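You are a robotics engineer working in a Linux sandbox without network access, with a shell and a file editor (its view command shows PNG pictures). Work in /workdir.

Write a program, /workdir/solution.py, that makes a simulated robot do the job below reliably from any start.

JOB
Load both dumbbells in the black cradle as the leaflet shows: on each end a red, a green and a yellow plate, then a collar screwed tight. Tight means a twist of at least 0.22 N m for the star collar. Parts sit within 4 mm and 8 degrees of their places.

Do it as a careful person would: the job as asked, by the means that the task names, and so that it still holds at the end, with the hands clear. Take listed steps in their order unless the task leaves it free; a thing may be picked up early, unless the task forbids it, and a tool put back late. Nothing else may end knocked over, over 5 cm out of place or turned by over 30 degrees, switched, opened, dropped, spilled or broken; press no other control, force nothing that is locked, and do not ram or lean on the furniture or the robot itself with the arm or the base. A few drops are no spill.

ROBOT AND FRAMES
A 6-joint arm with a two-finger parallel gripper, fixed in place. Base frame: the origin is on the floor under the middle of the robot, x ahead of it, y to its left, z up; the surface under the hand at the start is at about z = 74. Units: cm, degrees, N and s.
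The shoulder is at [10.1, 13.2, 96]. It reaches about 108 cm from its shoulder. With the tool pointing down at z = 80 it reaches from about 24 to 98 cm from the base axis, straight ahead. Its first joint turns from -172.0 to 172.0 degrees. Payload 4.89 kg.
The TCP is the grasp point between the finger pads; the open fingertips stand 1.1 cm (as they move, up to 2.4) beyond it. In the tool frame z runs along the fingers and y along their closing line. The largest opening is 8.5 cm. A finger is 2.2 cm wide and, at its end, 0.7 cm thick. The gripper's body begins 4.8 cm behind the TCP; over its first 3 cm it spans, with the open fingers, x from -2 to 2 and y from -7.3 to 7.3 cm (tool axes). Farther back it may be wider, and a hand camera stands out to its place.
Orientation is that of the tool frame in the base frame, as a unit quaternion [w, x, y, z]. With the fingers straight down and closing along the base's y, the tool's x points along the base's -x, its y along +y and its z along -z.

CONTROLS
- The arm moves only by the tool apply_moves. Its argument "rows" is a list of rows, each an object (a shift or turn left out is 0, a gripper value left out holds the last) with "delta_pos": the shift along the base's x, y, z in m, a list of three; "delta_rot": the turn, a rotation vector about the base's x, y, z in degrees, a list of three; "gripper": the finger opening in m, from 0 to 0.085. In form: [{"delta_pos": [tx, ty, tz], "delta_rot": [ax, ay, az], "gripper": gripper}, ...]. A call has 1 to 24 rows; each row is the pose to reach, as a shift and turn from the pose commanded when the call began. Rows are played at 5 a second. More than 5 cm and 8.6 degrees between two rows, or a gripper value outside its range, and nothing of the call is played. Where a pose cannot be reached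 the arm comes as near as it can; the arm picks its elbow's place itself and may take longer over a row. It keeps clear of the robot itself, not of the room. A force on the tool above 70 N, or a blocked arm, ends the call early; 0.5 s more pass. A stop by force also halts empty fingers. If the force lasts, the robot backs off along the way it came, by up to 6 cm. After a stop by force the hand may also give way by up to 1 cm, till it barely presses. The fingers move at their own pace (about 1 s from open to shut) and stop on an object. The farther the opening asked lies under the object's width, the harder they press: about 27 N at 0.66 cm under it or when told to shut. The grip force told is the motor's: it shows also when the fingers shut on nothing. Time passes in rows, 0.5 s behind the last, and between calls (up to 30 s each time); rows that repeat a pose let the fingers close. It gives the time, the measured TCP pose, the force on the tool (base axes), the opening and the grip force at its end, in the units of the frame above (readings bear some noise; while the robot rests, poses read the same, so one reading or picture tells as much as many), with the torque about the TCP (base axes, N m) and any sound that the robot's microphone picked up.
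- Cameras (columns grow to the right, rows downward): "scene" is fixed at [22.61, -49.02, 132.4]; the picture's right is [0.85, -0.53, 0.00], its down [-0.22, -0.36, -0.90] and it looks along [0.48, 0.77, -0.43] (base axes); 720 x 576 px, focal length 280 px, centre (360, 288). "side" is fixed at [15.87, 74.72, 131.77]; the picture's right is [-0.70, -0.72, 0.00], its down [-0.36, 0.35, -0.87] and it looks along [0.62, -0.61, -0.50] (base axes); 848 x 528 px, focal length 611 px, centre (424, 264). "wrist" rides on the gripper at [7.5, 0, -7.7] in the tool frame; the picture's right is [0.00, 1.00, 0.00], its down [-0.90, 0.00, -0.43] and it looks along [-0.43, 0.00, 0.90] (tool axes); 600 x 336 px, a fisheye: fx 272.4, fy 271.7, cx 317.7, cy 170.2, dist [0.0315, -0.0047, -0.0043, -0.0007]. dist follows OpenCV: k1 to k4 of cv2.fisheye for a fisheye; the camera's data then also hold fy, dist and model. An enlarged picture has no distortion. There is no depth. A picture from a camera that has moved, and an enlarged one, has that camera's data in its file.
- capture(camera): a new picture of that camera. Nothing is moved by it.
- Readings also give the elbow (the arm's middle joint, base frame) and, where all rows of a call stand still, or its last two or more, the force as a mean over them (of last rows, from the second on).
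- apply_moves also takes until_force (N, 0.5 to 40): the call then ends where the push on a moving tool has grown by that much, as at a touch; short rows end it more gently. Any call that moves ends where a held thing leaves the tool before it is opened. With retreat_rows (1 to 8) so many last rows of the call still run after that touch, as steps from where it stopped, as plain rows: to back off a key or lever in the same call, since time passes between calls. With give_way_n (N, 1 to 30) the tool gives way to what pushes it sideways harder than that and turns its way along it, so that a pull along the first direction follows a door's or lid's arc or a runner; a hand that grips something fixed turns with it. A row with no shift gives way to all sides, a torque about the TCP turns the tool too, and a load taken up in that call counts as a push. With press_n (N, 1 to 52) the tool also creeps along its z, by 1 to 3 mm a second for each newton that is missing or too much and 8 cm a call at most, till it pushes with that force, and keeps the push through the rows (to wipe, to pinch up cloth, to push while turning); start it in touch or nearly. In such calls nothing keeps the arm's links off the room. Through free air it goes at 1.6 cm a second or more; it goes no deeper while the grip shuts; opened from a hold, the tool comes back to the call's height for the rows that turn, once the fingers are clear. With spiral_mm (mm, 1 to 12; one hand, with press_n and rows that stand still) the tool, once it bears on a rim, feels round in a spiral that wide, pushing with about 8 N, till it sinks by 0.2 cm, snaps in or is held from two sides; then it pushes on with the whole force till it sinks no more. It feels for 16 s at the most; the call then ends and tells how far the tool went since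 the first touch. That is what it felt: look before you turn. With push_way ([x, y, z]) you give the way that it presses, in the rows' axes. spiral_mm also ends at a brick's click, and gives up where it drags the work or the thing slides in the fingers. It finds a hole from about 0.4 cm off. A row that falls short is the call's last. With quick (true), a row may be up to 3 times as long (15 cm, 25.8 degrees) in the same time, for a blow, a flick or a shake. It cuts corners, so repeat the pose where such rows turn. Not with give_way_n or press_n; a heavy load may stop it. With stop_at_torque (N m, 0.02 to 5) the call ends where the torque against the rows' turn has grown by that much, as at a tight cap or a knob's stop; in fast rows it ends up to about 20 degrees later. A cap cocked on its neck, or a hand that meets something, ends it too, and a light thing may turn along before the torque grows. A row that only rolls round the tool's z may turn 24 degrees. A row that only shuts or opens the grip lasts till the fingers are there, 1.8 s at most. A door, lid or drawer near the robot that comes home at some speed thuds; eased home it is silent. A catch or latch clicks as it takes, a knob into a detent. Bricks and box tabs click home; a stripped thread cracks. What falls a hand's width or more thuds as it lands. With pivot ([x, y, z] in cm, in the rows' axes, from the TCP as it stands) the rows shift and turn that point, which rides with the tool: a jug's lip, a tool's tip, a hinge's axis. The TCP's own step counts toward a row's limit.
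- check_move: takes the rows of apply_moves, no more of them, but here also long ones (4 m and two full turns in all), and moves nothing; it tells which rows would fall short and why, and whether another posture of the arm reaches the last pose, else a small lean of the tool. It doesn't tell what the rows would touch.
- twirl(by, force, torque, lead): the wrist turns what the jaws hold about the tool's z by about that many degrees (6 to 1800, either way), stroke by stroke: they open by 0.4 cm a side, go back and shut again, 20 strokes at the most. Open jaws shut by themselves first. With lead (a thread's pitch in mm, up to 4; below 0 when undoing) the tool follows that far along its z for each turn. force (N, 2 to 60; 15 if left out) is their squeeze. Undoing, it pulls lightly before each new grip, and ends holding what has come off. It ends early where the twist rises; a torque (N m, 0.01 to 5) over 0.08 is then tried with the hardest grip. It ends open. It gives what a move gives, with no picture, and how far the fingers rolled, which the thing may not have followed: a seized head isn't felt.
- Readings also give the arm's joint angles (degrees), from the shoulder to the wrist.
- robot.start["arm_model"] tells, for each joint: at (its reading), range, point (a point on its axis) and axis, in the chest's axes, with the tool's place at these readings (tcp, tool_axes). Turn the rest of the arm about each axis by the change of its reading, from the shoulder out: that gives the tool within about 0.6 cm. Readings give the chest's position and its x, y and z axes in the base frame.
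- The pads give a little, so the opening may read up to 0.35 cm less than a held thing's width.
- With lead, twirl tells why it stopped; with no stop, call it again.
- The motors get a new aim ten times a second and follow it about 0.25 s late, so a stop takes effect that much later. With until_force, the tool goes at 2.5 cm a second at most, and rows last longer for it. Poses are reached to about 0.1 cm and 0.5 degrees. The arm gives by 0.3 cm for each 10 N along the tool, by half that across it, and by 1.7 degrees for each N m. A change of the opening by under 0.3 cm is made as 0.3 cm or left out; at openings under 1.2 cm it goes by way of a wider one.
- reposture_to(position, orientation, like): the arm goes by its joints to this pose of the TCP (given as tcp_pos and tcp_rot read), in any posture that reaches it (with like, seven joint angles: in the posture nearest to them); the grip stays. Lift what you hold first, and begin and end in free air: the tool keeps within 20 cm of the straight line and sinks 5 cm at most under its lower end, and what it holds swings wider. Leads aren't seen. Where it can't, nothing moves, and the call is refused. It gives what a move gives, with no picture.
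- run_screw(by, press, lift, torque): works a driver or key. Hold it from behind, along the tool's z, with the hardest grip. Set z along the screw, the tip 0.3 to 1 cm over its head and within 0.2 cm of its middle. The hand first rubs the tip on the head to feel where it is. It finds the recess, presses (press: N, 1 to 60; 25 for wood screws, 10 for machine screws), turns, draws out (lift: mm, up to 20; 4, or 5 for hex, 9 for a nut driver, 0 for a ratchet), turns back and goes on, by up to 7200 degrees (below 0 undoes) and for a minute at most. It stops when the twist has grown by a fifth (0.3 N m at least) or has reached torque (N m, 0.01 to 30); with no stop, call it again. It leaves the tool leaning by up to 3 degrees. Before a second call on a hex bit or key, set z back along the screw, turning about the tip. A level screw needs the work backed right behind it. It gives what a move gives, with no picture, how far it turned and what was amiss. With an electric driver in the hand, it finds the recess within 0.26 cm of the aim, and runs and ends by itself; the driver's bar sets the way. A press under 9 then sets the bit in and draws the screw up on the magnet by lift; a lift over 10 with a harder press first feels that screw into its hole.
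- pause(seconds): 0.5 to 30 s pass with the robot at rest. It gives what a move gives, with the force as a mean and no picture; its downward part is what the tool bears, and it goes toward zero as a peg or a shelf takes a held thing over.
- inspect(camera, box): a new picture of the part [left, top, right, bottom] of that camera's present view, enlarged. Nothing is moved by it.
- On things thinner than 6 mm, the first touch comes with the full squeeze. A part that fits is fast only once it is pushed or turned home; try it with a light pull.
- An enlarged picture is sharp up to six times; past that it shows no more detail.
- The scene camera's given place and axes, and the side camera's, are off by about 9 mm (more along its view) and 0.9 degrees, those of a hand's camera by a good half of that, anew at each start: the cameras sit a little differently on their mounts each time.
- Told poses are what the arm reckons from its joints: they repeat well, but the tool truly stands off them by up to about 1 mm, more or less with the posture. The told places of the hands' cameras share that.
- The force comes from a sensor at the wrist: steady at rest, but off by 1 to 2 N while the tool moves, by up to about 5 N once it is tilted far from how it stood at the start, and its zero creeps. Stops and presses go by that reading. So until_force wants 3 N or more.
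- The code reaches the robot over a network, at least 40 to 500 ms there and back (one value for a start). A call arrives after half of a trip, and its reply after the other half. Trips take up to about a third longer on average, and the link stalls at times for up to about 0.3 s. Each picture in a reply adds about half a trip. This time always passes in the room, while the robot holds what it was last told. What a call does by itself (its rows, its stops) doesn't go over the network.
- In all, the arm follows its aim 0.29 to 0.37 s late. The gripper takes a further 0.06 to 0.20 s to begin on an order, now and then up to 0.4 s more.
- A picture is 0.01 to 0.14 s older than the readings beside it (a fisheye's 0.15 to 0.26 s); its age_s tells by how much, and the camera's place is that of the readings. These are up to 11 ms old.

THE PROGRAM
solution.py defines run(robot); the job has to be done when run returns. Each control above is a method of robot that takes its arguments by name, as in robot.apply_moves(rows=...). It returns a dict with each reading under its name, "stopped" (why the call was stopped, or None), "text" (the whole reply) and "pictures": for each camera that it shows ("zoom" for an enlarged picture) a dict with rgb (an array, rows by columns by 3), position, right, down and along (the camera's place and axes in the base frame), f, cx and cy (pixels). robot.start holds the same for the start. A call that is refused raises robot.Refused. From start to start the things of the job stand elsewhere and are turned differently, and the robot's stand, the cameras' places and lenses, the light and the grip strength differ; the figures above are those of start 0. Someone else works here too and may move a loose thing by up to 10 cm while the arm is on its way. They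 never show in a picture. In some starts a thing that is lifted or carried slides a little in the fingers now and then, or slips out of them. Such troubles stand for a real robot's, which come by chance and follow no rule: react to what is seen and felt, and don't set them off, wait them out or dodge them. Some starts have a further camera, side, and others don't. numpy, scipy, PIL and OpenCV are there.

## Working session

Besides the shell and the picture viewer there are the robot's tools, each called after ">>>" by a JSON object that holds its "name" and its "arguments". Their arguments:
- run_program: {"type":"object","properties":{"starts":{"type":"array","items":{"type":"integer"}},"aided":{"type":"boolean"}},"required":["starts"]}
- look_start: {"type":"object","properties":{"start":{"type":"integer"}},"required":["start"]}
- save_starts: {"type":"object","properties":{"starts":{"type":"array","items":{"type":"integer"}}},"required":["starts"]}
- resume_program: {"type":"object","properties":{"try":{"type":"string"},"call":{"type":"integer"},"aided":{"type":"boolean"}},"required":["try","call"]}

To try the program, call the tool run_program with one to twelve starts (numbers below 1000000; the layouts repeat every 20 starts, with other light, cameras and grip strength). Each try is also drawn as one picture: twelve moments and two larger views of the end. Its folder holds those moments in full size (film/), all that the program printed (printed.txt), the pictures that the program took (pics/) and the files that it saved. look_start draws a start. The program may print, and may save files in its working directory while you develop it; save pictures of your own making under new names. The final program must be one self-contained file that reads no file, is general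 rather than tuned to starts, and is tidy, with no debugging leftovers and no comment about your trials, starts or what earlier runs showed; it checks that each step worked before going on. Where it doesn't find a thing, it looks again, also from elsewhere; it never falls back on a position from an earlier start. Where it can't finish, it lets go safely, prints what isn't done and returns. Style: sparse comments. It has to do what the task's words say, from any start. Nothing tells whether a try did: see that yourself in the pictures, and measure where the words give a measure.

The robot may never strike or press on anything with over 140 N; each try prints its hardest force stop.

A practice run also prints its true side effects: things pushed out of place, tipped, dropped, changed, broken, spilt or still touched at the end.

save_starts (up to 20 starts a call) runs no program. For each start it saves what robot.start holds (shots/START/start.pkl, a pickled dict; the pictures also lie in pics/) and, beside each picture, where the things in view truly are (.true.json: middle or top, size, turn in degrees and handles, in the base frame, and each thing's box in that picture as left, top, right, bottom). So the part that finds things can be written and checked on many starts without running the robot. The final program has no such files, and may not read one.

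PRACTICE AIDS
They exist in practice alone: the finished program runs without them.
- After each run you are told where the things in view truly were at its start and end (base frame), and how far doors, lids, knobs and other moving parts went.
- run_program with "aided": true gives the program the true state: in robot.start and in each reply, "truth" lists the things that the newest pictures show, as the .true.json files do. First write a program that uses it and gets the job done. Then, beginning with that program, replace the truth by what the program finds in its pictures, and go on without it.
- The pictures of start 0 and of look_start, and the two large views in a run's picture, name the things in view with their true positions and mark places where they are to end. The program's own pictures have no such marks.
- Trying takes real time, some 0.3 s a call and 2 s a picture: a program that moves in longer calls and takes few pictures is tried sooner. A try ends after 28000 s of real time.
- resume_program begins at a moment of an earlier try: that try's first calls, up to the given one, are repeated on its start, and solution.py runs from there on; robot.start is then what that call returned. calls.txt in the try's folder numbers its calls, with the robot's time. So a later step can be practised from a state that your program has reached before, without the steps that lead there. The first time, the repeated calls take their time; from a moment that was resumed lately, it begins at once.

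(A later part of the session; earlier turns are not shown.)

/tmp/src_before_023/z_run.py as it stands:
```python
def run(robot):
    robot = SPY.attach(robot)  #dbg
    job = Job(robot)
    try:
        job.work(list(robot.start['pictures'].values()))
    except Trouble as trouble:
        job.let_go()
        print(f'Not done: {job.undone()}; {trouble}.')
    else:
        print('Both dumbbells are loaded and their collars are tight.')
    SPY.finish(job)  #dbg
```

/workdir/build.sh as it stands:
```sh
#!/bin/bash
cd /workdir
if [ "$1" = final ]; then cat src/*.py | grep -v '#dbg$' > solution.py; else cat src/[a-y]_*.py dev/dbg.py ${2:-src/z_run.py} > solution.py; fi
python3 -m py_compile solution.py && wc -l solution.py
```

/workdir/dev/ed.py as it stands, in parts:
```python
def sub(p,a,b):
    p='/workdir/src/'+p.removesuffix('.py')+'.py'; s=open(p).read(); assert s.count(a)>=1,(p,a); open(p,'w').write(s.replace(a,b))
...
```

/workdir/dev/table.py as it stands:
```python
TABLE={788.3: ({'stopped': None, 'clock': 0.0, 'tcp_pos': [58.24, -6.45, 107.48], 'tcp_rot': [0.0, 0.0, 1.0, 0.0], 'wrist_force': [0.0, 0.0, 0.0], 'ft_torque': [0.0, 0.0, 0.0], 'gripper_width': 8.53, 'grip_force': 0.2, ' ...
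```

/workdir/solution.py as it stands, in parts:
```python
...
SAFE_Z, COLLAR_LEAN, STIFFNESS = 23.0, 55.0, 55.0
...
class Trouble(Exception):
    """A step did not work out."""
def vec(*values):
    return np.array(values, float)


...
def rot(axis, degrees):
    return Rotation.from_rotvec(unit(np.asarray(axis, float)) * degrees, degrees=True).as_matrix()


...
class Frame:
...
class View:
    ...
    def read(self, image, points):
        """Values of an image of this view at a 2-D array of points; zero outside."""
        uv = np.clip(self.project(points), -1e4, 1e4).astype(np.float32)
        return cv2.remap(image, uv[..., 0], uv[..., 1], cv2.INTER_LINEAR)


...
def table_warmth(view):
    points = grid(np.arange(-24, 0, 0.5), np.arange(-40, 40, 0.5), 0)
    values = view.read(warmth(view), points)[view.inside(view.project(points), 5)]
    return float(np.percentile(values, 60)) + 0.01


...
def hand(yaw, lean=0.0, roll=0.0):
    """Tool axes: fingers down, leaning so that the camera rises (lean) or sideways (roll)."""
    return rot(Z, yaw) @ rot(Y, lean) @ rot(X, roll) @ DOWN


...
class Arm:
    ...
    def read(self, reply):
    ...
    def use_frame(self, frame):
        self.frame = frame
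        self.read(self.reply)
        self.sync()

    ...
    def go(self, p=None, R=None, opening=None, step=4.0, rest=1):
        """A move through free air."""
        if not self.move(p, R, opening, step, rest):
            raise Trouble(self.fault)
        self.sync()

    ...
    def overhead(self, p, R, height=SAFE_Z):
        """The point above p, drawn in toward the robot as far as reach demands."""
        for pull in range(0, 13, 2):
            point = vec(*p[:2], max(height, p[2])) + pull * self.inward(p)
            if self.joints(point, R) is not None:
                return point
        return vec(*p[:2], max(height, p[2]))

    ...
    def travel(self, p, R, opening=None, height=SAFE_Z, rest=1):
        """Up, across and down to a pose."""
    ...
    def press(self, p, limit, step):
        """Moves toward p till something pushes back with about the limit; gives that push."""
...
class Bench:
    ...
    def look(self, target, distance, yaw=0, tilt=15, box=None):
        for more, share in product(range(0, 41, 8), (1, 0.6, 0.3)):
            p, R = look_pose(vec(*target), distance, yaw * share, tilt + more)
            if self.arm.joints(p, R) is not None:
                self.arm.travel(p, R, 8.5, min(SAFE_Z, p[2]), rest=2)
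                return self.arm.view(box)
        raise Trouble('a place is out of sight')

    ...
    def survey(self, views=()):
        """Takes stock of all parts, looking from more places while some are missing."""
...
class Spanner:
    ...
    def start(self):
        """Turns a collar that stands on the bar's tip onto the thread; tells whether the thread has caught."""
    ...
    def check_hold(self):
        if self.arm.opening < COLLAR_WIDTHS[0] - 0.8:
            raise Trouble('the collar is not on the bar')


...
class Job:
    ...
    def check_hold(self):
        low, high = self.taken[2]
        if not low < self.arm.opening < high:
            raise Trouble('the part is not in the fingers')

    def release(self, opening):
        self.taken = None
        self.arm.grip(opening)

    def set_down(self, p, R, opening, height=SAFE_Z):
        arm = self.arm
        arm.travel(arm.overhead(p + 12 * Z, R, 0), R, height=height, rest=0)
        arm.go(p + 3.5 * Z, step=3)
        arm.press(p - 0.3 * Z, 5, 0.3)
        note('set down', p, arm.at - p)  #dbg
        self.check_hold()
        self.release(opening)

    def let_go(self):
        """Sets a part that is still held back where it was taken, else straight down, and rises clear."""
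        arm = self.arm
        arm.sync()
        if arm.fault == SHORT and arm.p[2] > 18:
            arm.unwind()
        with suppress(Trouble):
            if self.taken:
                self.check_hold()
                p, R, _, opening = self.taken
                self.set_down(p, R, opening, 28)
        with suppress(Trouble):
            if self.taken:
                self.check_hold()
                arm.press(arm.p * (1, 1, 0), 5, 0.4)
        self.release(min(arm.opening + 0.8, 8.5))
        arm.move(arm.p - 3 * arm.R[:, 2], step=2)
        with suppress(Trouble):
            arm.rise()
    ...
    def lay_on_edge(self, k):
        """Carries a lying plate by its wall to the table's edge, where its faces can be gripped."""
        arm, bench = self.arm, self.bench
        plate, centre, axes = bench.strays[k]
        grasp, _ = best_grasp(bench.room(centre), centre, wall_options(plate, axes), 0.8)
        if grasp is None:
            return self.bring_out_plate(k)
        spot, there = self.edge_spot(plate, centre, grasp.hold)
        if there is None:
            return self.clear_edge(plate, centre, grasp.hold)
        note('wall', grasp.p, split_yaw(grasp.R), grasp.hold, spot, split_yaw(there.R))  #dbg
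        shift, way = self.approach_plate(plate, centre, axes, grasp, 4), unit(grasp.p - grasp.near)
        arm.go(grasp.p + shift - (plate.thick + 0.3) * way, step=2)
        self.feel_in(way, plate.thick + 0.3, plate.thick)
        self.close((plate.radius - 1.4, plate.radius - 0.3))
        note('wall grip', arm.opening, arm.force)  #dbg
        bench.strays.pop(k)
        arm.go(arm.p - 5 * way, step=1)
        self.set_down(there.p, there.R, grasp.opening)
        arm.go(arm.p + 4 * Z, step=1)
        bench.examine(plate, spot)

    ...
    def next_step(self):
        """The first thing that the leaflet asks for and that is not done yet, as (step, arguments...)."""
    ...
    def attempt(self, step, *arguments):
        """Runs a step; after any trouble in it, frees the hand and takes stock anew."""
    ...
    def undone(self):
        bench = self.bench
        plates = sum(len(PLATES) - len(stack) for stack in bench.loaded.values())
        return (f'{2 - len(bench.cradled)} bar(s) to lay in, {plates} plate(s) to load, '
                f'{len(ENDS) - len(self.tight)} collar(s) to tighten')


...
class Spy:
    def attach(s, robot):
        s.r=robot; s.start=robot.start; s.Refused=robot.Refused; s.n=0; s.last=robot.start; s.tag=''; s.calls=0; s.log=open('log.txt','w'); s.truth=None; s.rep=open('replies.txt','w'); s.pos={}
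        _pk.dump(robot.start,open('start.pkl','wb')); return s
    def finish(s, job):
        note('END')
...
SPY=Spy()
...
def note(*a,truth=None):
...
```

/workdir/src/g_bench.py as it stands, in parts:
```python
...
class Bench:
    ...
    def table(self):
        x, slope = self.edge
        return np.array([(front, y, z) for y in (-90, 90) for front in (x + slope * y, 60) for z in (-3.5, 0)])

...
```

```bash
cd /workdir && head -c 1500 runs/038_start84/replies.txt; echo; echo ......; grep -n "" runs/038_start84/calls.txt | sed -n 545,575p | cut -c1-400; cat dev/dbg.py
```

```text
1 pause {'seconds': 0.5} t 789.4 p [86.16, -12.64, 92.78] F [0.5, 0.7, -1.1] [0.48, 0.55, -1.0] T [-0.13, 0.06, -0.02] w 0.0 | None | None
      near medium green plate [86.0, -2.1, 84.4] -180.0 90
2 apply_moves {'rows': 4} t 791.3 p [86.16, -12.64, 92.78] F [0.5, 0.4, -1.0] [0.48, 0.55, -0.98] T [-0.1, 0.06, -0.02] w 0.8 | None | None
      near medium green plate [86.0, -2.1, 84.4] -180.0 90
3 apply_moves {'rows': 3} t 792.7 p [85.54, -12.6, 95.75] F [0.6, 0.2, -1.1] None T [-0.03, 0.09, -0.02] w 0.8 | None | None
      near medium green plate [86.0, -2.1, 84.4] -180.0 90
4 apply_moves {'rows': 1} t 793.6 p [85.54, -12.61, 96.97] F [0.6, 0.6, -1.2] None T [-0.1, 0.07, -0.01] w 0.8 | None | None
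      near medium green plate [86.0, -2.1, 84.4] -180.0 90
5 apply_moves {'rows': 12} t 796.7 p [62.42, 6.85, 104.05] F [0.7, 0.9, -0.8] [0.14, 0.81, -0.8] T [-0.09, 0.1, 0.01] w 8.53 | None | None
      near dumbbell bar [72.0, 6.7, 84.5] 180.0 90
6 capture {'camera': 'wrist'} t None p None F None None T None w None | None | None
7 apply_moves {'rows': 9} t 799.5 p [79.89, 16.45, 105.81] F [0.5, 0.3, -0.8] [0.61, 0.74, -0.56] T [-0.05, 0.07, 0.01] w 8.53 | None | None
      near small yellow plate [86.0, 16.8, 84.4] 180.0 90
8 inspect {'camera': 'wrist', 'box': [190, 0, 446, 230]} t None p None F None None T None w None | None | None
9 apply_moves {'rows': 9} t 802.3 p [79.88, -2.61, 105.88] F [0.4, 1.0, -0.3] [0.68, 0.78, -0.21] T [-0.14, 0.09, 0.01] w 8.53 | None | None
      near
......
545:545 1004.0 s check_move
546:546 1004.1 s check_move
547:547 1007.2 s apply_moves
548:548 1009.0 s apply_moves
549:549 1010.9 s apply_moves
550:550 1011.0 s capture
551:551 1012.4 s apply_moves
552:552 1013.7 s apply_moves
553:553 1017.7 s apply_moves
554:554 1019.6 s apply_moves
555:555 1021.9 s apply_moves
556:556 1023.9 s apply_moves
557:557 1026.2 s apply_moves
558:558 1027.7 s apply_moves
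559:559 1029.7 s apply_moves
560:560 1033.2 s apply_moves
561:561 1034.5 s apply_moves
562:562 1035.8 s apply_moves
563:563 1037.2 s apply_moves
564:564 1039.5 s apply_moves
565:565 1041.6 s apply_moves
566:566 1043.5 s apply_moves
567:567 1047.1 s apply_moves
568:568 1047.2 s inspect
569:569 1050.8 s apply_moves
570:570 1050.9 s inspect
571:571 1054.6 s apply_moves
572:572 1054.7 s inspect
573:573 1058.6 s apply_moves
574:574 1058.8 s inspect
575:575 1061.4 s apply_moves
import pickle as _pk, time as _time, traceback as _tb
class Spy:
    def attach(s, robot):
        s.r=robot; s.start=robot.start; s.Refused=robot.Refused; s.n=0; s.last=robot.start; s.tag=''; s.calls=0; s.log=open('log.txt','w'); s.truth=None; s.rep=open('replies.txt','w'); s.pos={}
        _pk.dump(robot.start,open('start.pkl','wb')); return s
    def finish(s, job):
        note('END')
    def __getattr__(s,name):
        f=getattr(s.r,name)
        def g(**kw):
            r=f(**kw); s.calls+=1
            if r.get('pictures') and name in('capture','inspect'):
                d={k:v for k,v in r.items() if k!='text'}; d['state']={k:v for k,v in s.last.items() if k not in('pictures','text','arm_model')}; d['kw']=kw; d['call']=s.calls
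                fr=[x for x in _tb.walk_stack(__import__("sys")._getframe())]; d['tag']='/'.join(x[0].f_code.co_name for x in fr[:5] if x[0].f_code.co_name not in('view','g','look'))
                arm=[x[0].f_locals['self'] for x in fr if type(x[0].f_locals.get('self')).__name__=='Arm']
                if arm: d['cal']=(arm[0].frame.origin,arm[0].frame.yaw,arm[0].eye)
                d['pictures']={k:dict(v,rgb=cv2.imencode('.png',v['rgb'])[1]) for k,v in r['pictures'].items()}
                _pk.dump(d,open('shot_%03d.pkl'%s.n,'wb')); note('   shot',s.n,d['tag']); s.n+=1
            if 'truth' in r:
                s.truth=r['truth']
            print(s.calls,name,{k:(len(v) if k=='rows' else v) for k,v in kw.items()},'t',r.get('clock'),'p',r.get('tcp_pos'),'F',r.get('wrist_force'),r.get('mean force'),'T',r.get('ft_torque'),'w',r.get('gripper_width'),'|',r.get('stopped'),'|',r.get('sound'),file=s.rep,flush=True)
            if 'truth' in r and 'tcp_pos' in r:
                near=sorted((np.linalg.norm(np.subtract(t['centre'],r['tcp_pos'])),k) for k,t in enumerate(r['truth']) if any(w in t['name'] for w in('plate','collar','bar')))
                if near and near[0][0]<25: t=r['truth'][near[0][1]]; print('      near',t['name'],t['centre'],t['yaw'],t['tilt'],file=s.rep,flush=True)
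            if 'would fall short' in r: print('      short',r['would fall short'],file=s.rep,flush=True)
            if 'tcp_pos' in r: s.last=r
            st=r.get('stopped')
            if (st and 'until_force' not in kw) or r.get('sound') or (st and 'left' in st): note('   !!',st,'| sound:',r.get('sound'))
            return r
        return g
SPY=Spy()
def _f(v):
    if isinstance(v,(float,np.floating)): return '%.2f'%v
    if isinstance(v,np.ndarray): return '['+' '.join('%.2f'%x for x in v.ravel())+']'
    if isinstance(v,(list,tuple)): return '('+' '.join(_f(x) for x in v)+')'
    if isinstance(v,Plate): return v.colour
    return str(v)
def note(*a,truth=None):
    s=' '.join(_f(v) for v in a)
    if truth and SPY.truth:
        arm,name=truth
        T=[(np.linalg.norm(arm.frame.local(t['centre'])-arm.at),k) for k,t in enumerate(SPY.truth) if name in t['name']]
        if T and min(T)[0]<12:
            t=SPY.truth[min(T)[1]]; c=arm.frame.local(t['centre'])
            s+=' T bench %s tool %s yaw %s tilt %s'%(_f(c),_f((c-arm.at)@arm.axes),t['yaw'],t['tilt'])
    print('%4d %6.1f'%(SPY.calls,SPY.last.get('clock',0)),s,file=SPY.log,flush=True)
```

```bash
cd /workdir && awk '/^12[3-9] |^13[0-9] |^14[0-6] /{p=1} /^147 /{p=0} p' runs/038_start84/replies.txt | cut -c1-260
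```

```text
123 capture {'camera': 'wrist'} t None p None F None None T None w None | None | None
124 apply_moves {'rows': 3} t 1012.4 p [77.63, -12.65, 78.09] F [0.4, 0.5, -0.4] None T [-0.06, 0.07, 0.02] w 4.12 | None | None
      near small yellow plate [77.7, -10.1, 74.5] -123.0 0
125 apply_moves {'rows': 3} t 1013.7 p [77.63, -12.65, 78.1] F [0.2, 0.2, -0.1] [0.39, 0.47, -0.32] T [-0.03, 0.04, 0.02] w 4.12 | None | None
      near small yellow plate [77.7, -10.1, 74.5] -123.0 0
126 apply_moves {'rows': 16, 'until_force': 5.5} t 1017.7 p [77.69, -12.67, 76.69] F [0.7, -0.1, -0.8] [0.78, 0.17, -0.68] T [0.02, 0.12, 0.03] w 4.12 | None | None
      near small yellow plate [77.7, -10.1, 74.5] -123.0 0
127 apply_moves {'rows': 4} t 1019.6 p [77.69, -12.63, 76.73] F [0.7, 2.6, 0.3] [0.68, 1.81, 0.2] T [-0.04, 0.05, 0.01] w 3.28 | None | None
      near small yellow plate [77.7, -10.2, 74.6] -122.0 0
128 apply_moves {'rows': 8} t 1021.9 p [77.64, -12.68, 81.65] F [0.3, 0.4, -3.1] None T [-0.12, 0.06, -0.03] w 3.28 | None | None
      near small yellow plate [77.7, -10.3, 79.5] -122.0 0
129 apply_moves {'rows': 6} t 1023.9 p [77.64, -12.65, 97.0] F [0.1, 0.6, -3.4] None T [-0.16, 0.01, 0.0] w 3.28 | None | None
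      near small yellow plate [77.7, -10.3, 94.8] -122.0 0
130 apply_moves {'rows': 8} t 1026.2 p [55.93, -25.56, 97.05] F [0.8, 0.4, -2.8] None T [-0.11, 0.15, -0.02] w 3.28 | None | None
      near small yellow plate [55.9, -23.2, 94.8] -122.0 1
131 apply_moves {'rows': 4} t 1027.7 p [56.02, -25.46, 88.51] F [0.4, -0.1, -2.7] None T [-0.03, 0.06, 0.03] w 3.28 | None | None
      near small yellow plate [56.0, -23.1, 86.3] -122.0 1
132 apply_moves {'rows': 6} t 1029.7 p [55.94, -25.46, 80.08] F [0.4, 0.3, -2.4] None T [-0.1, 0.06, 0.01] w 3.28 | None | None
      near small yellow plate [55.9, -23.1, 77.9] -122.0 1
133 apply_moves {'rows': 17, 'until_force': 5} t 1033.2 p [56.01, -25.49, 76.84] F [0.2, 0.5, -2.8] None T [-0.14, 0.05, 0.02] w 3.28 | stopped in row 14: the force on the tool changed by as much as was asked; the commanded pose now lies on the row's line, as 
      near small yellow plate [56.0, -23.1, 74.6] -122.0 1
134 apply_moves {'rows': 3} t 1034.5 p [56.02, -25.49, 76.81] F [0.1, 0.6, -0.8] [0.12, 0.62, -1.14] T [-0.07, -0.02, 0.01] w 3.28 | None | None
      near small yellow plate [56.0, -23.1, 74.6] -122.0 1
135 apply_moves {'rows': 6, 'until_force': 5} t 1035.8 p [56.01, -25.5, 76.81] F [0.3, 0.3, -2.3] None T [-0.03, 0.06, 0.02] w 3.28 | stopped in row 4: the force on the tool changed by as much as was asked; the commanded pose now lies on the row's line, as far
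      near small yellow plate [56.0, -23.1, 74.6] -122.0 1
136 apply_moves {'rows': 3} t 1037.2 p [55.99, -25.52, 76.77] F [-0.5, 0.0, 1.6] [-0.58, -0.05, 1.2] T [0.04, -0.06, 0.03] w 3.28 | None | None
      near small yellow plate [56.0, -23.1, 74.6] -122.0 1
137 apply_moves {'rows': 4} t 1039.5 p [56.0, -25.5, 76.72] F [0.6, 0.2, -2.9] [0.68, 0.23, -2.77] T [-0.09, 0.11, 0.01] w 4.12 | None | None
      near small yellow plate [56.0, -22.7, 74.6] -122.0 1
138 apply_moves {'rows': 7} t 1041.6 p [55.96, -25.54, 80.56] F [-0.3, 0.7, -3.5] None T [-0.16, -0.02, 0.02] w 4.12 | None | None
      near small yellow plate [56.0, -22.7, 78.5] -122.0 1
139 apply_moves {'rows': 6} t 1043.5 p [55.94, -25.5, 97.04] F [0.4, 0.6, -2.8] None T [-0.13, 0.07, -0.01] w 4.12 | None | None
      near small yellow plate [55.9, -22.7, 94.9] -122.0 1
140 apply_moves {'rows': 14} t 1047.1 p [51.84, -34.53, 101.29] F [0.1, -0.6, -3.5] [-0.09, -0.17, -3.41] T [0.11, -0.11, 0.06] w 8.48 | None | None
      near small yellow plate [47.3, -32.5, 100.4] -50.0 23
141 inspect {'camera': 'wrist', 'box': [190, 0, 446, 230]} t None p None F None None T None w None | None | None
142 apply_moves {'rows': 14} t 1050.8 p [56.57, -23.15, 104.17] F [-0.1, -0.3, -2.8] [0.13, -0.03, -2.67] T [-0.08, -0.01, 0.01] w 8.48 | None | None
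      near small yellow plate [56.5, -18.2, 103.2] -122.0 5
143 inspect {'camera': 'wrist', 'box': [190, 0, 446, 230]} t None p None F None None T None w None | None | None
144 apply_moves {'rows': 14} t 1054.6 p [51.86, -11.62, 101.35] F [0.9, 0.1, -2.5] [0.89, 0.36, -2.57] T [-0.07, 0.24, -0.03] w 8.48 | None | None
      near small yellow plate [56.7, -10.3, 100.4] 170.0 23
145 inspect {'camera': 'wrist', 'box': [190, 0, 446, 230]} t None p None F None None T None w None | None | None
146 apply_moves {'rows': 14} t 1058.6 p [79.86, 16.39, 105.75] F [0.2, 0.2, -2.8] [0.17, 0.34, -2.66] T [-0.14, 0.01, 0.0] w 8.48 | None | None
      near small yellow plate [79.8, 21.4, 104.8] -122.0 4
```

```bash
cd /workdir && grep -h -A3 "wall grip" runs/*/log.txt | grep -v "shot\|^--" | cut -c1-150 | head -70; grep -l "wall grip" runs/*/log.txt
```

```text
 531  933.7 wall grip 3.29 [-0.44 -0.43 0.35]
 539  951.1 set down [-22.95 -27.60 2.57] 5.20 [-0.01 0.00 0.25]
 401  872.1 wall grip 3.24 [1.97 0.17 1.12]
 411  894.5 set down [-23.00 -25.60 2.57] [0.00 0.01 0.40]
 415  904.2 TROUBLE the arm fell short
 528  790.3 wall grip 5.12 [0.38 0.24 0.73]
 536  806.6 set down [-22.90 -35.30 2.34] [-0.00 -0.06 0.91]
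 529  783.2 wall grip 4.19 [0.75 -0.69 2.53]
 537  799.6 set down [-22.90 -27.10 2.46] [0.02 0.02 0.07]
 127 1019.6 wall grip 3.28 [0.68 1.81 0.20]
 136 1037.2 set down [-22.98 -32.40 2.57] [0.01 -0.03 0.21]
runs/018_start17/log.txt
runs/019_start10/log.txt
runs/028_start69/log.txt
runs/029_start66/log.txt
runs/038_start84/log.txt
```

```bash
cd /workdir && for f in 018_start17 019_start10 028_start69 029_start66; do echo == $f; grep -B3 -A14 "wall grip" runs/$f/log.txt | grep -v "shot\|^--" | cut -c1-170; done; for f in 028_start69:535 029_start66:535; do d=${f%:*}; n=${f#*:}; awk -v n=$n '$1>=n && $1<n+7 && $1 ~ /^[0-9]+$/' runs/$d/replies.txt | cut -c1-150; done
```

```text
== 018_start17
 527  925.6 plate again [-3.33 27.04 0.60] [-3.39 27.07 0.63] [-0.01 0.00 1.00] 1.00 T bench [-3.38 26.91 0.54] tool [0.07 -2.59 6.10] yaw -58.0 tilt 0
 530  931.9 feel_in 0 0 0.21 1.42 1.10 [0.48 -0.10 -0.35]
 531  933.7 wall grip 3.29 [-0.44 -0.43 0.35]
 539  951.1 set down [-22.95 -27.60 2.57] 5.20 [-0.01 0.00 0.25]
 548  967.7 examined yellow [-23.12 -30.43 0.65] [-0.01 0.01 1.00] 0.87
 548  967.7 STEP load_plate (yellow (-7.00 1))
 548  967.7 pinch [-27.65 -31.68 0.60] (-73.94 [1.58 -0.01 -0.00]) [0.00 0.00 4.70] True
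 552  978.9 plate again [-23.12 -30.43 0.65] [-23.11 -30.39 0.61] [-0.01 0.00 1.00] 0.83 T bench [-23.12 -30.45 0.54] tool [-0.08 -0.12 8.39] yaw -64.0 tilt 0
 556  986.0 take 0.38 1.12 [-2.24 0.07 1.07]
 557  988.8 plate plan None (0.50 12)
 563 1001.4 plate in hand [0.00 -0.00 4.69] [0.00 0.00 4.70] [0.33 -0.00 -0.05] 0.92 [-0.29 0.26 -3.05] T bench [-7.01 15.02 10.44] tool [0.11 -0.07 4.77] yaw 0.0 tilt 89
 568 1010.9 feel_in 0 0 0.80 1.86 1.45 [0.33 0.96 -0.29]
== 019_start10
 395  859.2 plate again [7.33 27.24 3.78] [7.19 27.24 3.77] 0.65 T bench [7.19 27.41 3.63] tool [-0.10 -2.11 6.14] yaw -135.0 tilt 0
 400  869.8 feel_in [0.00 0.00 0.00] 1.35 1.10 [-0.32 1.33 0.66]
 401  872.1 wall grip 3.24 [1.97 0.17 1.12]
 411  894.5 set down [-23.00 -25.60 2.57] [0.00 0.01 0.40]
 415  904.2 TROUBLE the arm fell short
 419  911.4 stack 7.00 1 red [7.03 7.06 10.40] 0.82
 419  911.4 stack 7.00 1 green [7.07 8.69 10.39] 0.75
 419  911.4 stack 7.00 1 yellow [7.00 7.26 10.40] 0.35
 419  911.4 stack -7.00 1 red [-7.03 7.05 10.40] 0.80
 419  911.4 stack -7.00 1 green [-7.03 8.71 10.39] 0.68
 419  911.4 stack -7.00 1 yellow [-7.01 7.22 10.40] 0.25
 421  914.5 stack 7.00 -1 red [7.02 -7.62 10.40] 0.91
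 421  914.5 stack 7.00 -1 green [7.05 -9.22 10.39] 0.65
 421  914.5 stack 7.00 -1 yellow [7.00 -7.85 10.40] 0.32
 421  914.5 stack -7.00 -1 red [-7.06 -7.58 10.40] 0.80
== 028_start69
 524  780.9 plate again [-2.87 -15.35 0.77] [-2.89 -15.38 0.77] 1.00
 527  788.3 feel_in [0.00 0.00 0.00] 1.71 1.40 [0.19 -0.53 0.26]
 528  790.3 wall grip 5.12 [0.38 0.24 0.73]
 536  806.6 set down [-22.90 -35.30 2.34] [-0.00 -0.06 0.91]
 545  823.9 examined red [-22.98 -32.00 0.77] [-0.02 -0.00 1.00] 0.95
 545  823.9 STEP load_plate (red (7.00 1))
 546  823.9 pinch [8.27 -1.74 17.44] (4.63 [0.40 -0.03 0.00]) [1.82 0.00 4.80] False
 549  830.1 plate again [6.44 0.01 12.98] [6.45 0.00 12.95] 0.96
 553  838.2 take 1.39 [1.24 1.38 0.39]
 554  841.9 plate plan None (0.50 12)
 560  851.9 plate in hand [0.10 -0.07 -0.16] 0.92
 573  872.1 feel_in [0.00 0.00 0.00] 1.69 1.45 [0.06 -4.29 -2.22]
== 029_start66
 525  774.4 plate again [-3.78 -28.78 0.70] [-3.77 -28.82 0.70] 1.00
 528  781.3 feel_in [0.00 0.00 0.00] 1.66 1.30 [-0.14 -0.37 0.14]
 529  783.2 wall grip 4.19 [0.75 -0.69 2.53]
 537  799.6 set down [-22.90 -27.10 2.46] [0.02 0.02 0.07]
 546  817.2 examined green [-23.01 -29.96 0.68] [-0.02 0.00 1.00] 0.97
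 546  817.2 STEP load_plate (green (-7.00 -1))
 550  817.2 pinch [-27.33 -31.81 0.60] (-41.46 [1.58 -0.02 -0.00]) [-1.95 0.00 4.28] True
 554  828.4 plate again [-23.01 -29.96 0.68] [-23.02 -29.93 0.71] 0.95
 558  836.0 take 1.32 [0.14 1.42 2.23]
 559  839.0 plate plan None (0.50 12)
 565  850.2 plate in hand [-0.03 0.03 -0.02] 1.00
 570  860.0 feel_in [0.00 0.00 0.00] 1.86 1.45 [-0.67 -0.25 1.95]
535 apply_moves {'rows': 3} t 805.3 p [61.18, -28.41, 77.28] F [0.3, 0.2, -3.8] [0.33, -0.16, -4.25] T [-0.01, 0.01, 0.03] w 5.12 | None | None
536 apply_moves {'rows': 3} t 806.6 p [61.17, -28.41, 77.28] F [0.3, -0.3, -3.9] [0.39, -0.2, -3.83] T [0.07, -0.02, 0.01] w 5.12 | None | None
537 apply_moves {'rows': 4} t 808.4 p [61.11, -28.34, 77.1] F [1.6, -0.1, 0.3] [1.23, -0.19, -0.44] T [-0.03, 0.19, -0.02] w 5.91 | None | None
538 apply_moves {'rows': 7} t 810.6 p [61.15, -28.36, 81.13] F [0.3, -0.6, -0.4] None T [0.06, 0.02, -0.02] w 5.91 | None | None
539 apply_moves {'rows': 6} t 812.6 p [61.13, -28.32, 97.06] F [1.0, -0.5, -0.7] None T [0.05, 0.12, -0.02] w 5.91 | None | None
540 apply_moves {'rows': 14} t 816.2 p [56.98, -36.55, 101.28] F [1.6, -0.1, -1.2] [1.42, 0.37, -0.93] T [0.07, 0.19, 0.07] w 8.51 | None | None
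541 inspect {'camera': 'wrist', 'box': [190, 0, 446, 230]} t None p None F None None T None w None | None | None
535 apply_moves {'rows': 17, 'until_force': 5} t 797.0 p [61.07, -25.08, 76.56] F [0.4, -1.2, -1.9] None T [0.3, 0.02, 0.01] w 4.19 | stopped in row 1
536 apply_moves {'rows': 3} t 798.3 p [61.07, -25.08, 76.56] F [0.5, -1.1, -1.7] [0.53, -1.28, -1.94] T [0.27, 0.06, 0.01] w 4.19 | None | None
537 apply_moves {'rows': 3} t 799.6 p [61.07, -25.09, 76.55] F [0.3, -1.3, 1.0] [0.09, -1.31, 0.51] T [0.32, 0.04, 0.01] w 4.19 | None | None
538 apply_moves {'rows': 4} t 802.2 p [61.07, -25.08, 76.56] F [0.6, -0.9, 1.0] [0.82, -0.93, 0.51] T [0.12, 0.09, 0.02] w 5.21 | None | None
539 apply_moves {'rows': 7} t 804.3 p [61.06, -25.07, 80.38] F [0.6, -0.8, 0.6] None T [0.12, 0.11, -0.02] w 5.21 | None | None
540 apply_moves {'rows': 6} t 806.3 p [61.05, -25.08, 97.07] F [0.7, -0.8, 0.6] None T [0.1, 0.11, -0.01] w 5.21 | None | None
541 apply_moves {'rows': 14} t 809.8 p [56.9, -39.53, 101.28] F [0.6, 0.8, 1.8] [0.5, 0.85, 1.94] T [-0.2, 0.15, -0.01] w 8.48 | None | None
```

```bash
cd /workdir && cat dev/ed.py && cat dev/mkresume.py && cat > /tmp/e1.py <<'EOF'
exec(open('/workdir/dev/ed.py').read())
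sub('h_job','''    def set_down(self, p, R, opening, height=SAFE_Z):
        arm = self.arm
        arm.travel(arm.overhead(p + 12 * Z, R, 0), R, height=height, rest=0)
        arm.go(p + 3.5 * Z, step=3)
        arm.press(p - 0.3 * Z, 5, 0.3)
        note('set down', p, arm.at - p)  #dbg
        self.check_hold()
        self.release(opening)
''','''    def set_down(self, p, R, opening, height=SAFE_Z):
        """Sets the held part down and opens; gives the upward force that was read while it hung in the hand."""
        arm = self.arm
        arm.travel(arm.overhead(p + 12 * Z, R, 0), R, height=height, rest=0)
        arm.go(p + 3.5 * Z, step=3, rest=2)
        laden = arm.force[2]
        arm.press(p - 0.3 * Z, 5, 0.3)
        note('set down', p, arm.at - p)  #dbg
        self.check_hold()
        self.release(opening)
        return laden

    def leave_bore(self, laden):
        """Draws a finger out of a lying plate's bore; if the weight comes along, the finger is pushed on and rocked."""
        arm, p, R = self.arm, self.arm.p, self.arm.R
        for rock in (0, 5, 9, 13):
            if rock:
                arm.go(p + 0.5 * Z, step=1, rest=2)
                arm.press(p - Z, 10 + rock, 0.2)
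                for angle in (rock, -rock, 0):
                    arm.go(R=rot(R[:, 1], angle) @ R)
            arm.go(p + 3.5 * Z, R, step=1, rest=3)
            note('leave bore', rock, laden, arm.force, truth=(arm, 'plate'))  #dbg
            if arm.force[2] > laden + 1.2:
                return
        raise Trouble('a plate sticks on a finger')
''')
sub('h_job','''        self.set_down(there.p, there.R, grasp.opening)
        arm.go(arm.p + 4 * Z, step=1)
''','''        self.leave_bore(self.set_down(there.p, there.R, grasp.opening))
''')
EOF
python3 /tmp/e1.py
cat > dev/ex20_body.py <<'EOF'
def run(robot):
    clock=robot.start.get('clock',0)
    robot = SPY.attach(robot)
    s,cal,el=TABLE[min(TABLE,key=lambda t:abs(t-789))]; robot.start=dict(s)
    job = Job(robot); b=job.bench
    try:
        job.arm.read(robot.pause(seconds=0.5)); job.arm.use_frame(Frame(cal[:3],cal[3])); job.arm.eye=vec(*cal[4:10])
        b.edge=tuple(el[:2]); b.leaflet=(vec(*el[2:5]),el[5]); b.cradled={7.0:0,-7.0:0}; job.seated={7.0,-7.0}
        job.leave_bore(-2.75)
        b.wood=table_warmth(b.look((-14,0,0),39)); b.survey()
        for _ in range(4):
            step=job.next_step()
            if not step or not b.strays: break
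            job.attempt(*step)
    except Trouble as trouble:
        job.let_go()
        print(f'Not done: {job.undone()}; {trouble}.')
    SPY.finish(job)
EOF
(cat dev/table.py; cat dev/ex20_body.py) > dev/ex20.py; ./build.sh dbg dev/ex20.py; python3 -c "import ast;ast.parse(open('solution.py').read())"; grep -o "^TABLE.\{0,80\}" dev/table.py | head -3
```

```text
def sub(p,a,b):
    p='/workdir/src/'+p.removesuffix('.py')+'.py'; s=open(p).read(); assert s.count(a)>=1,(p,a); open(p,'w').write(s.replace(a,b))
def between(p,a,b,new):
    p='/workdir/src/'+p.removesuffix('.py')+'.py'; s=open(p).read(); i=s.index(a); j=s.index(b,i) if b else len(s); open(p,'w').write(s[:i]+new+s[j:])
import pickle,sys,re,numpy as np
table={}
for a in sys.argv[1:]:
    run,call=a.split(':')
    s=pickle.load(open(f'/workdir/runs/{run}/start.pkl','rb')); s={k:v for k,v in s.items() if k not in('pictures','text','truth')}
    L=open(f'/workdir/runs/{run}/log.txt').read().splitlines()
    num=lambda l:[float(x) for x in re.findall(r'-?\d+\.\d+',l)][1:]
    cal=num([l for l in L if 'calibrated' in l][-1]); el=num([l for l in L if 'edge, leaflet' in l][-1])
    t=float([l for l in open(f'/workdir/runs/{run}/calls.txt') if l.split()[0]==call][0].split()[1])
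    table[t]=(s,cal,el)
open('/workdir/dev/table.py','w').write('TABLE='+repr(table)+'\n')
2136 solution.py
TABLE={788.3: ({'stopped': None, 'clock': 0.0, 'tcp_pos': [58.24, -6.45, 107.48], 'tc
```

>>> {"name": "resume_program", "arguments": {"try": "038_start84", "call": 564, "aided": true}}

```text
start 84: the program ran to its end; ended at 1141 s after 56 calls; force stops 0; side effects: none; picture: runs/039_start84/film.png
truly, at the start (base frame, cm): dumbbell bar middle [63.3, 30.7, 76.1], turned 173.0 degrees; large red plate middle [86.5, 44.1, 80.3], turned 0.0 degrees; medium green plate middle [86.5, 48.5, 79.6], turned 0.0 degrees; small yellow plate middle [86.5, 39.7, 78.6], turned 0.0 degrees; large red plate middle [86.5, 26.5, 80.3], turned 0.0 degrees; medium green plate middle [86.5, 35.3, 79.6], turned 0.0 degrees; small yellow plate middle [86.5, 30.9, 78.6], turned 0.0 degrees; dumbbell bar middle [64.7, -20.4, 76.1], turned 87.0 degrees; large red plate middle [86.5, -21.3, 80.3], turned 0.0 degrees; medium green plate middle [86.5, -16.9, 79.6], turned 0.0 degrees; small yellow plate middle [86.5, -12.5, 78.6], turned 0.0 degrees; large red plate middle [86.5, -25.7, 80.3], turned 0.0 degrees; medium green plate middle [86.5, -30.1, 79.6], turned 0.0 degrees; small yellow plate middle [86.5, -34.5, 78.6], turned 0.0 degrees; star collar middle [62.1, 1.2, 74.9], turned 178.0 degrees; star collar middle [74.4, 24.9, 74.9], turned 175.0 degrees
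truly, at the end (base frame, cm): dumbbell bar middle [72.0, 6.7, 84.5], turned 180.0 degrees; large red plate middle [72.0, 14.2, 84.4], turned 0.0 degrees; medium green plate middle [72.0, 15.6, 84.4], turned 0.0 degrees; small yellow plate middle [72.0, 16.8, 84.4], turned 180.0 degrees; large red plate middle [86.0, 14.2, 84.4], turned 0.0 degrees; medium green plate middle [86.0, 15.6, 84.4], turned 180.0 degrees; small yellow plate middle [86.0, 16.8, 84.4], turned 180.0 degrees; dumbbell bar middle [86.0, 6.7, 84.5], turned 0.0 degrees; large red plate middle [86.0, -0.8, 84.4], turned -1.0 degrees; medium green plate middle [86.0, -2.1, 84.4], turned -180.0 degrees; small yellow plate middle [86.0, -5.0, 84.4], turned 180.0 degrees; large red plate middle [72.0, -0.8, 84.4], turned 0.0 degrees; medium green plate middle [72.0, -2.1, 84.4], turned 0.0 degrees; small yellow plate middle [86.5, -34.5, 78.6], turned 0.0 degrees; star collar middle [62.1, 1.2, 74.9], turned 178.0 degrees; star collar middle [74.4, 24.9, 74.9], turned 175.0 degrees
```

```bash
cd /workdir; grep -v "shot\|cradled\|racks\| stack\|stock" runs/039_start84/log.txt | cut -c1-220 | head -40; head -30 runs/039_start84/replies.txt | cut -c1-170
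```

```text
   2 1042.9 leave bore 0 -2.75 [0.44 -0.04 -3.01] T bench [-23.06 -29.61 4.01] tool [0.07 2.84 2.08] yaw -122.0 tilt 1
   8 1055.0 leave bore 5 -2.75 [0.24 -0.03 -1.13] T bench [-22.96 -29.71 0.51] tool [-0.02 2.56 5.22] yaw -121.0 tilt 0
  23 1078.0 stray? yellow 0.53 [-21.00 -28.00 1.00]
  29 1094.7 examined yellow [-23.08 -29.83 0.66] [-0.04 0.00 1.00] 0.69
  29 1094.7 STEP load_plate (yellow (7.00 -1))
  35 1094.7 pinch [-27.27 -31.73 0.48] (-39.25 [1.60 -0.06 -0.00]) [-1.90 0.00 4.19] True
  39 1106.7 plate again [-23.08 -29.83 0.66] [-23.09 -29.85 0.70] 0.96 T bench [-22.96 -29.71 0.51] tool [-1.96 -0.12 8.04] yaw -121.0 tilt 0
  43 1114.0 take 1.12 [-0.90 -2.69 -2.58]
  44 1116.9 plate plan None (0.50 12)
  50 1128.6 plate in hand [-0.10 -0.10 0.02] 0.93 T bench [6.94 -15.10 10.31] tool [-1.87 -0.04 4.30] yaw 161.0 tilt 91
  53 1136.0 feel_in [0.00 0.00 0.00] 1.87 1.45 [-0.51 -1.20 2.00]
  54 1137.9 home 0.59 11.91 [-0.77 -1.98 -0.45] T bench [7.03 -11.90 10.41] tool [-1.88 0.01 4.37] yaw 162.0 tilt 91
  56 1141.4 END
1 pause {'seconds': 0.5} t 1040.6 p [55.98, -25.5, 76.71] F [0.8, 0.1, -3.0] [0.78, 0.24, -3.04] T [-0.08, 0.14, 0.0] w 4.12 | None | None
      near small yellow plate [56.0, -22.7, 74.6] -122.0 1
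2 apply_moves {'rows': 8} t 1042.9 p [55.97, -25.53, 80.1] F [0.5, -0.2, -3.0] [0.44, -0.04, -3.01] T [-0.03, 0.07, 0.01] w 4.12 | None | None
      near small yellow plate [55.9, -22.7, 78.0] -122.0 1
3 apply_moves {'rows': 7} t 1045.1 p [56.0, -25.56, 77.23] F [0.7, 0.5, -2.9] [0.66, 0.5, -2.75] T [-0.14, 0.12, 0.03] w 4.12 | None | None
      near small yellow plate [56.0, -22.7, 75.1] -122.0 1
4 apply_moves {'rows': 12, 'until_force': 15} t 1048.2 p [55.99, -25.48, 76.21] F [-2.7, 2.1, 10.1] [-2.6, 1.99, 9.86] T [0.02, 0.04, 0.03] w 4.2 | None | None
      near small yellow plate [56.0, -22.7, 74.5] -122.0 0
5 apply_moves {'rows': 2} t 1050.1 p [56.15, -25.5, 76.31] F [1.2, 0.6, 11.5] None T [-0.26, -0.11, 0.02] w 4.07 | None | None
      near small yellow plate [56.0, -22.8, 74.5] -121.0 0
6 apply_moves {'rows': 3} t 1051.4 p [55.84, -25.54, 76.3] F [-4.6, -0.5, 12.0] None T [-0.21, 0.31, 0.03] w 4.07 | None | None
      near small yellow plate [56.0, -22.8, 74.5] -121.0 0
7 apply_moves {'rows': 2} t 1052.5 p [56.02, -25.52, 76.23] F [-0.7, -0.7, 10.9] None T [-0.11, 0.23, 0.06] w 4.05 | None | None
      near small yellow plate [56.0, -22.8, 74.5] -121.0 0
8 apply_moves {'rows': 9} t 1055.0 p [55.91, -25.41, 79.69] F [0.1, 0.2, -1.1] [0.24, -0.03, -1.13] T [0.0, 0.03, 0.01] w 4.0 | None | None
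      near small yellow plate [56.0, -22.8, 74.5] -121.0 0
9 apply_moves {'rows': 6} t 1057.0 p [55.88, -25.42, 97.03] F [0.6, 0.0, -1.2] None T [0.01, 0.12, 0.0] w 4.0 | None | None
      near small yellow plate [56.0, -22.8, 74.5] -121.0 0
10 apply_moves {'rows': 12} t 1060.1 p [62.5, 6.97, 104.02] F [0.4, 0.0, -0.6] [0.43, 0.16, -0.13] T [-0.02, 0.07, 0.0] w 8.53 | None | None
      near dumbbell bar [72.0, 6.7, 84.5] 180.0 90
11 capture {'camera': 'wrist'} t None p None F None None T None w None | None | None
12 apply_moves {'rows': 9} t 1062.8 p [79.82, 16.36, 105.8] F [0.2, 0.1, -0.3] [0.29, 0.37, -0.09] T [0.01, 0.04, 0.0] w 8.53 | None | None
      near small yellow plate [86.0, 16.8, 84.4] -180.0 90
13 inspect {'camera': 'wrist', 'box': [190, 0, 446, 230]} t None p None F None None T None w None | None | None
14 apply_moves {'rows': 9} t 1065.6 p [79.91, -2.62, 105.84] F [0.9, 0.5, 0.1] [0.67, 0.27, -0.1] T [-0.06, 0.15, 0.01] w 8.53 | None | None
      near medium green plate [86.0, -2.1, 84.4] -180.0 90
15 inspect {'camera': 'wrist', 'box': [190, 0, 446, 230]} t None p None F None None T None w None | None | None
16 apply_moves {'rows': 9} t 1068.4 p [73.46, -23.12, 103.99] F [0.8, 0.3, -0.5] [0.85, -0.06, -0.44] T [-0.05, 0.13, -0.01] w 8.53 | None | None
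17 capture {'camera': 'wrist'} t None p None F None None T None w None | None | None
18 apply_moves {'rows': 12} t 1071.8 p [86.44, 6.92, 104.09] F [-0.1, -0.3, -0.7] [0.31, 0.18, -0.51] T [0.06, -0.02, -0.02] w 8.53 | None | None
```

```bash
cd /workdir && python3 - <<'EOF'
exec(open('/workdir/dev/ed.py').read())
sub('h_job','laden + 1.2','laden + 1')
EOF
tail -2 runs/038_start84/calls.txt; python3 -c "
exec(open('dev/table.py').read()); print(list(TABLE))
T=dict(TABLE); T[1229.0]=T[788.3]
open('dev/table.py','w').write('TABLE='+repr(T)+'\n')"
sed -i '/for plate,p in ((GREEN,(-3.5/d' dev/ex19_body.py
(cat dev/table.py; echo "KINDS=('green','yellow','collar')"; cat dev/ex19_body.py) > dev/ex19.py; ./build.sh dbg dev/ex19.py; grep -n "" runs/038_start84/calls.txt | sed -n 632,640p
```

```text
658 1229.3 s apply_moves
659 1229.5 s inspect
[788.3, 781.9, 412.3]
2159 solution.py
632:632 1173.7 s apply_moves
633:633 1173.8 s inspect
634:634 1177.4 s apply_moves
635:635 1177.5 s inspect
636:636 1183.0 s apply_moves
637:637 1183.1 s inspect
638:638 1186.1 s apply_moves
639:639 1186.2 s inspect
640:640 1189.9 s apply_moves
```

>>> {"name": "resume_program", "arguments": {"try": "037_start92", "call": 412, "aided": true}}

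```text
start 92: the program ran to its end; ended at 982 s after 111 calls; force stops 0; side effects: none; picture: runs/040_start92/film.png
truly, at the start (base frame, cm): dumbbell bar middle [66.8, 34.0, 76.1], turned -163.0 degrees; large red plate middle [81.5, 44.1, 80.3], turned 0.0 degrees; medium green plate middle [81.5, 48.5, 79.6], turned 0.0 degrees; small yellow plate middle [81.5, 39.7, 78.6], turned 0.0 degrees; large red plate middle [81.5, 26.5, 80.3], turned 0.0 degrees; medium green plate middle [81.5, 35.3, 79.6], turned 0.0 degrees; small yellow plate middle [81.5, 30.9, 78.6], turned 0.0 degrees; dumbbell bar middle [70.6, -15.8, 76.1], turned 95.0 degrees; large red plate middle [81.5, -21.3, 80.3], turned 0.0 degrees; medium green plate middle [81.5, -16.9, 79.6], turned 0.0 degrees; small yellow plate middle [81.5, -12.5, 78.6], turned 0.0 degrees; large red plate middle [81.5, -25.7, 80.3], turned 0.0 degrees; medium green plate middle [81.5, -30.1, 79.6], turned 0.0 degrees; small yellow plate middle [81.5, -34.5, 78.6], turned 0.0 degrees; star collar middle [58.6, -15.4, 74.9], turned -147.0 degrees; star collar middle [55.6, 34.5, 74.9], turned -7.0 degrees
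truly, at the end (base frame, cm): dumbbell bar middle [81.0, 6.8, 84.5], turned 180.0 degrees; large red plate middle [67.0, 14.2, 84.4], turned 0.0 degrees; medium green plate middle [67.0, 15.6, 84.4], turned 0.0 degrees; small yellow plate middle [67.0, 16.8, 84.4], turned 180.0 degrees; large red plate middle [81.0, 14.3, 84.4], turned 180.0 degrees; medium green plate middle [81.0, 15.6, 84.4], turned 180.0 degrees; small yellow plate middle [81.0, 16.8, 84.4], turned 180.0 degrees; dumbbell bar middle [67.0, 6.7, 84.5], turned -180.0 degrees; large red plate middle [81.0, -0.7, 84.4], turned 180.0 degrees; medium green plate middle [81.0, -2.1, 84.4], turned 180.0 degrees; small yellow plate middle [81.0, -3.3, 84.4], turned 0.0 degrees; large red plate middle [67.0, -0.8, 84.4], turned -180.0 degrees; medium green plate middle [67.0, -2.1, 84.4], turned 0.0 degrees; small yellow plate middle [67.0, -3.3, 84.4], turned -180.0 degrees; star collar middle [58.6, -15.4, 74.9], turned -147.0 degrees; star collar middle [55.6, 34.5, 74.9], turned -7.0 degrees
```

>>> {"name": "resume_program", "arguments": {"try": "037_start88", "call": 234, "aided": true}}

```text
start 88: the program ran to its end; ended at 579 s after 98 calls; force stops 0; side effects: none; picture: runs/041_start88/film.png
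truly, at the start (base frame, cm): dumbbell bar middle [71.5, 22.5, 76.1], turned -165.0 degrees; large red plate middle [86.5, 29.1, 80.3], turned 0.0 degrees; medium green plate middle [86.5, 33.5, 79.6], turned 0.0 degrees; small yellow plate middle [86.5, 24.7, 78.6], turned 0.0 degrees; large red plate middle [86.5, 11.5, 80.3], turned 0.0 degrees; medium green plate middle [86.5, 20.3, 79.6], turned 0.0 degrees; small yellow plate middle [86.5, 15.9, 78.6], turned 0.0 degrees; dumbbell bar middle [63.6, -30.7, 76.1], turned 101.0 degrees; large red plate middle [86.5, -36.3, 80.3], turned 0.0 degrees; medium green plate middle [86.5, -31.9, 79.6], turned 0.0 degrees; small yellow plate middle [86.5, -27.5, 78.6], turned 0.0 degrees; large red plate middle [86.5, -40.7, 80.3], turned 0.0 degrees; medium green plate middle [86.5, -45.1, 79.6], turned 0.0 degrees; small yellow plate middle [86.5, -49.5, 78.6], turned 0.0 degrees; star collar middle [74.5, -21.0, 74.9], turned 33.0 degrees; star collar middle [57.8, -0.3, 74.9], turned -39.0 degrees
truly, at the end (base frame, cm): dumbbell bar middle [86.0, -8.1, 84.5], turned 0.0 degrees; large red plate middle [72.0, -0.7, 84.4], turned 180.0 degrees; medium green plate middle [86.5, 33.5, 79.6], turned 0.0 degrees; small yellow plate middle [86.5, 24.7, 78.6], turned 0.0 degrees; large red plate middle [86.0, -0.6, 84.4], turned 0.0 degrees; medium green plate middle [86.0, 3.0, 84.4], turned 0.0 degrees; small yellow plate middle [86.5, 15.9, 78.6], turned 0.0 degrees; dumbbell bar middle [72.0, -8.2, 84.5], turned 0.0 degrees; large red plate middle [86.0, -15.7, 84.4], turned -180.0 degrees; medium green plate middle [86.5, -31.9, 79.6], turned 0.0 degrees; small yellow plate middle [86.5, -27.5, 78.6], turned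 0.0 degrees; large red plate middle [72.0, -15.8, 84.4], turned 180.0 degrees; medium green plate middle [86.5, -45.1, 79.6], turned 0.0 degrees; small yellow plate middle [86.5, -49.5, 78.6], turned 0.0 degrees; star collar middle [63.1, 14.0, 74.9], turned 29.0 degrees; star collar middle [57.8, -0.3, 74.9], turned -39.0 degrees
```

```bash
cd /workdir; for r in 040_start92 041_start88; do echo == $r; grep -v "shot\|cradled\|racks\| stack\|stock" runs/$r/log.txt | cut -c1-200 | head -40; cat runs/$r/printed.txt; done
```

```text
== 040_start92
  17  807.1 stray? yellow 0.43 [4.00 -46.50 1.00]
  24  824.6 examined yellow [5.34 -47.22 2.71] [0.01 0.53 0.85] 0.89
  24  824.6 STEP load_plate (yellow (-7.00 -1))
  28  824.6 wall [5.37 -48.18 5.70] (0.00 [-0.56 0.01 0.00]) [0.00 2.40 2.02] [-22.95 -30.00 0.55] (0.00 [0.00 0.00 0.00])
  32  834.0 plate again [5.34 -47.22 2.71] [5.36 -47.26 2.79] 0.93 T bench [5.38 -47.22 2.69] tool [0.02 2.40 6.03] yaw 75.0 tilt 147
  35  840.8 feel_in [0.00 0.00 0.00] 1.38 1.10 [0.03 -0.02 0.12]
  36  842.8 wall grip 3.31 [0.01 1.67 -0.24]
  46  862.4 set down [-22.95 -32.40 2.57] [-0.02 -0.02 0.33]
  48  866.9 leave bore 0 -2.32 [-0.66 0.66 -0.36] T bench [-22.91 -30.01 0.49] tool [-0.07 2.38 5.72] yaw 74.0 tilt 180
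  55  879.9 examined yellow [-23.02 -30.08 0.67] [-0.03 -0.01 1.00] 0.87
  55  879.9 STEP load_plate (yellow (-7.00 -1))
  58  879.9 pinch [-27.64 -32.47 0.51] (-62.41 [1.60 -0.01 -0.00]) [0.00 0.00 5.20] True
  62  890.8 plate again [-23.02 -30.08 0.67] [-23.02 -30.04 0.63] 0.88 T bench [-22.91 -30.01 0.49] tool [-0.02 -0.21 9.02] yaw 74.0 tilt 180
  66  898.4 take 1.13 [-3.20 -6.00 -0.78]
  67  901.5 plate plan None (0.50 12)
  73  913.2 plate in hand [0.10 -0.11 0.04] 1.00 T bench [-6.91 -15.12 10.49] tool [-0.11 -0.05 5.25] yaw -180.0 tilt 90
  78  923.2 feel_in [0.00 0.00 0.00] 1.83 1.45 [-1.00 -1.17 2.00]
  79  925.2 home 0.61 11.95 [-2.12 -2.20 -1.12] T bench [-7.00 -11.92 10.39] tool [-0.04 0.00 5.29] yaw -180.0 tilt 90
  81  928.8 STEP settle (yellow -1)
  89  944.3 touched (-7.00 -1) 9.80 10.74 [-2.54 -9.43 1.13]
  89  944.3 shove 0.00 [0.00 0.00 0.00]
  97  959.4 touched (7.00 -1) 9.80 10.74 [-1.56 -12.16 1.39]
  97  959.4 shove 0.00 [0.00 0.00 0.00]
== 041_start88
  18  438.1 stray? green 0.82 [4.50 14.00 6.00]
  24  453.1 examined green [6.96 13.99 5.28] [-0.00 1.00 0.01] 0.69
  24  453.1 stray? green 0.48 [0.50 -47.50 1.00]
  24  453.1 STEP load_plate (green (7.00 1))
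  30  453.1 drag [6.96 13.99 5.28] [-4.50 -0.01 0.00] (90.00 [-0.00 0.70 0.00])
  57  507.5 stray? green 0.87 [4.00 14.00 6.00]
  63  522.6 examined green [1.72 13.90 5.15] [0.00 1.00 0.00] 0.71
  63  522.6 stray? green 0.47 [-3.00 -48.50 1.00]
  63  522.6 stray? green 0.32 [6.50 26.50 1.00]
  63  522.6 STEP load_plate (green (7.00 1))
  64  522.6 pinch [1.75 13.88 9.88] (-0.24 [0.00 -0.35 -0.00]) [1.65 0.00 4.43] True
  68  529.2 plate again [1.72 13.90 5.15] [1.74 13.89 5.09] 1.00 T bench [1.62 13.88 5.08] tool [1.73 -0.03 8.54] yaw 0.0 tilt 90
  72  536.9 take 1.29 [-0.06 -0.53 -0.61]
  73  539.8 plate plan None (0.50 12)
  79  547.0 plate in hand [-0.04 0.00 -0.09] 0.93 T bench [6.82 15.18 10.38] tool [1.81 -0.07 4.53] yaw 0.0 tilt 90
  82  554.4 feel_in [0.00 0.00 0.00] 1.87 1.45 [0.58 0.58 -0.11]
  83  557.1 home 0.27 11.02 [-0.01 0.05 -5.34] T bench [6.92 10.98 10.48] tool [1.77 0.00 4.47] yaw -1.0 tilt 89
```

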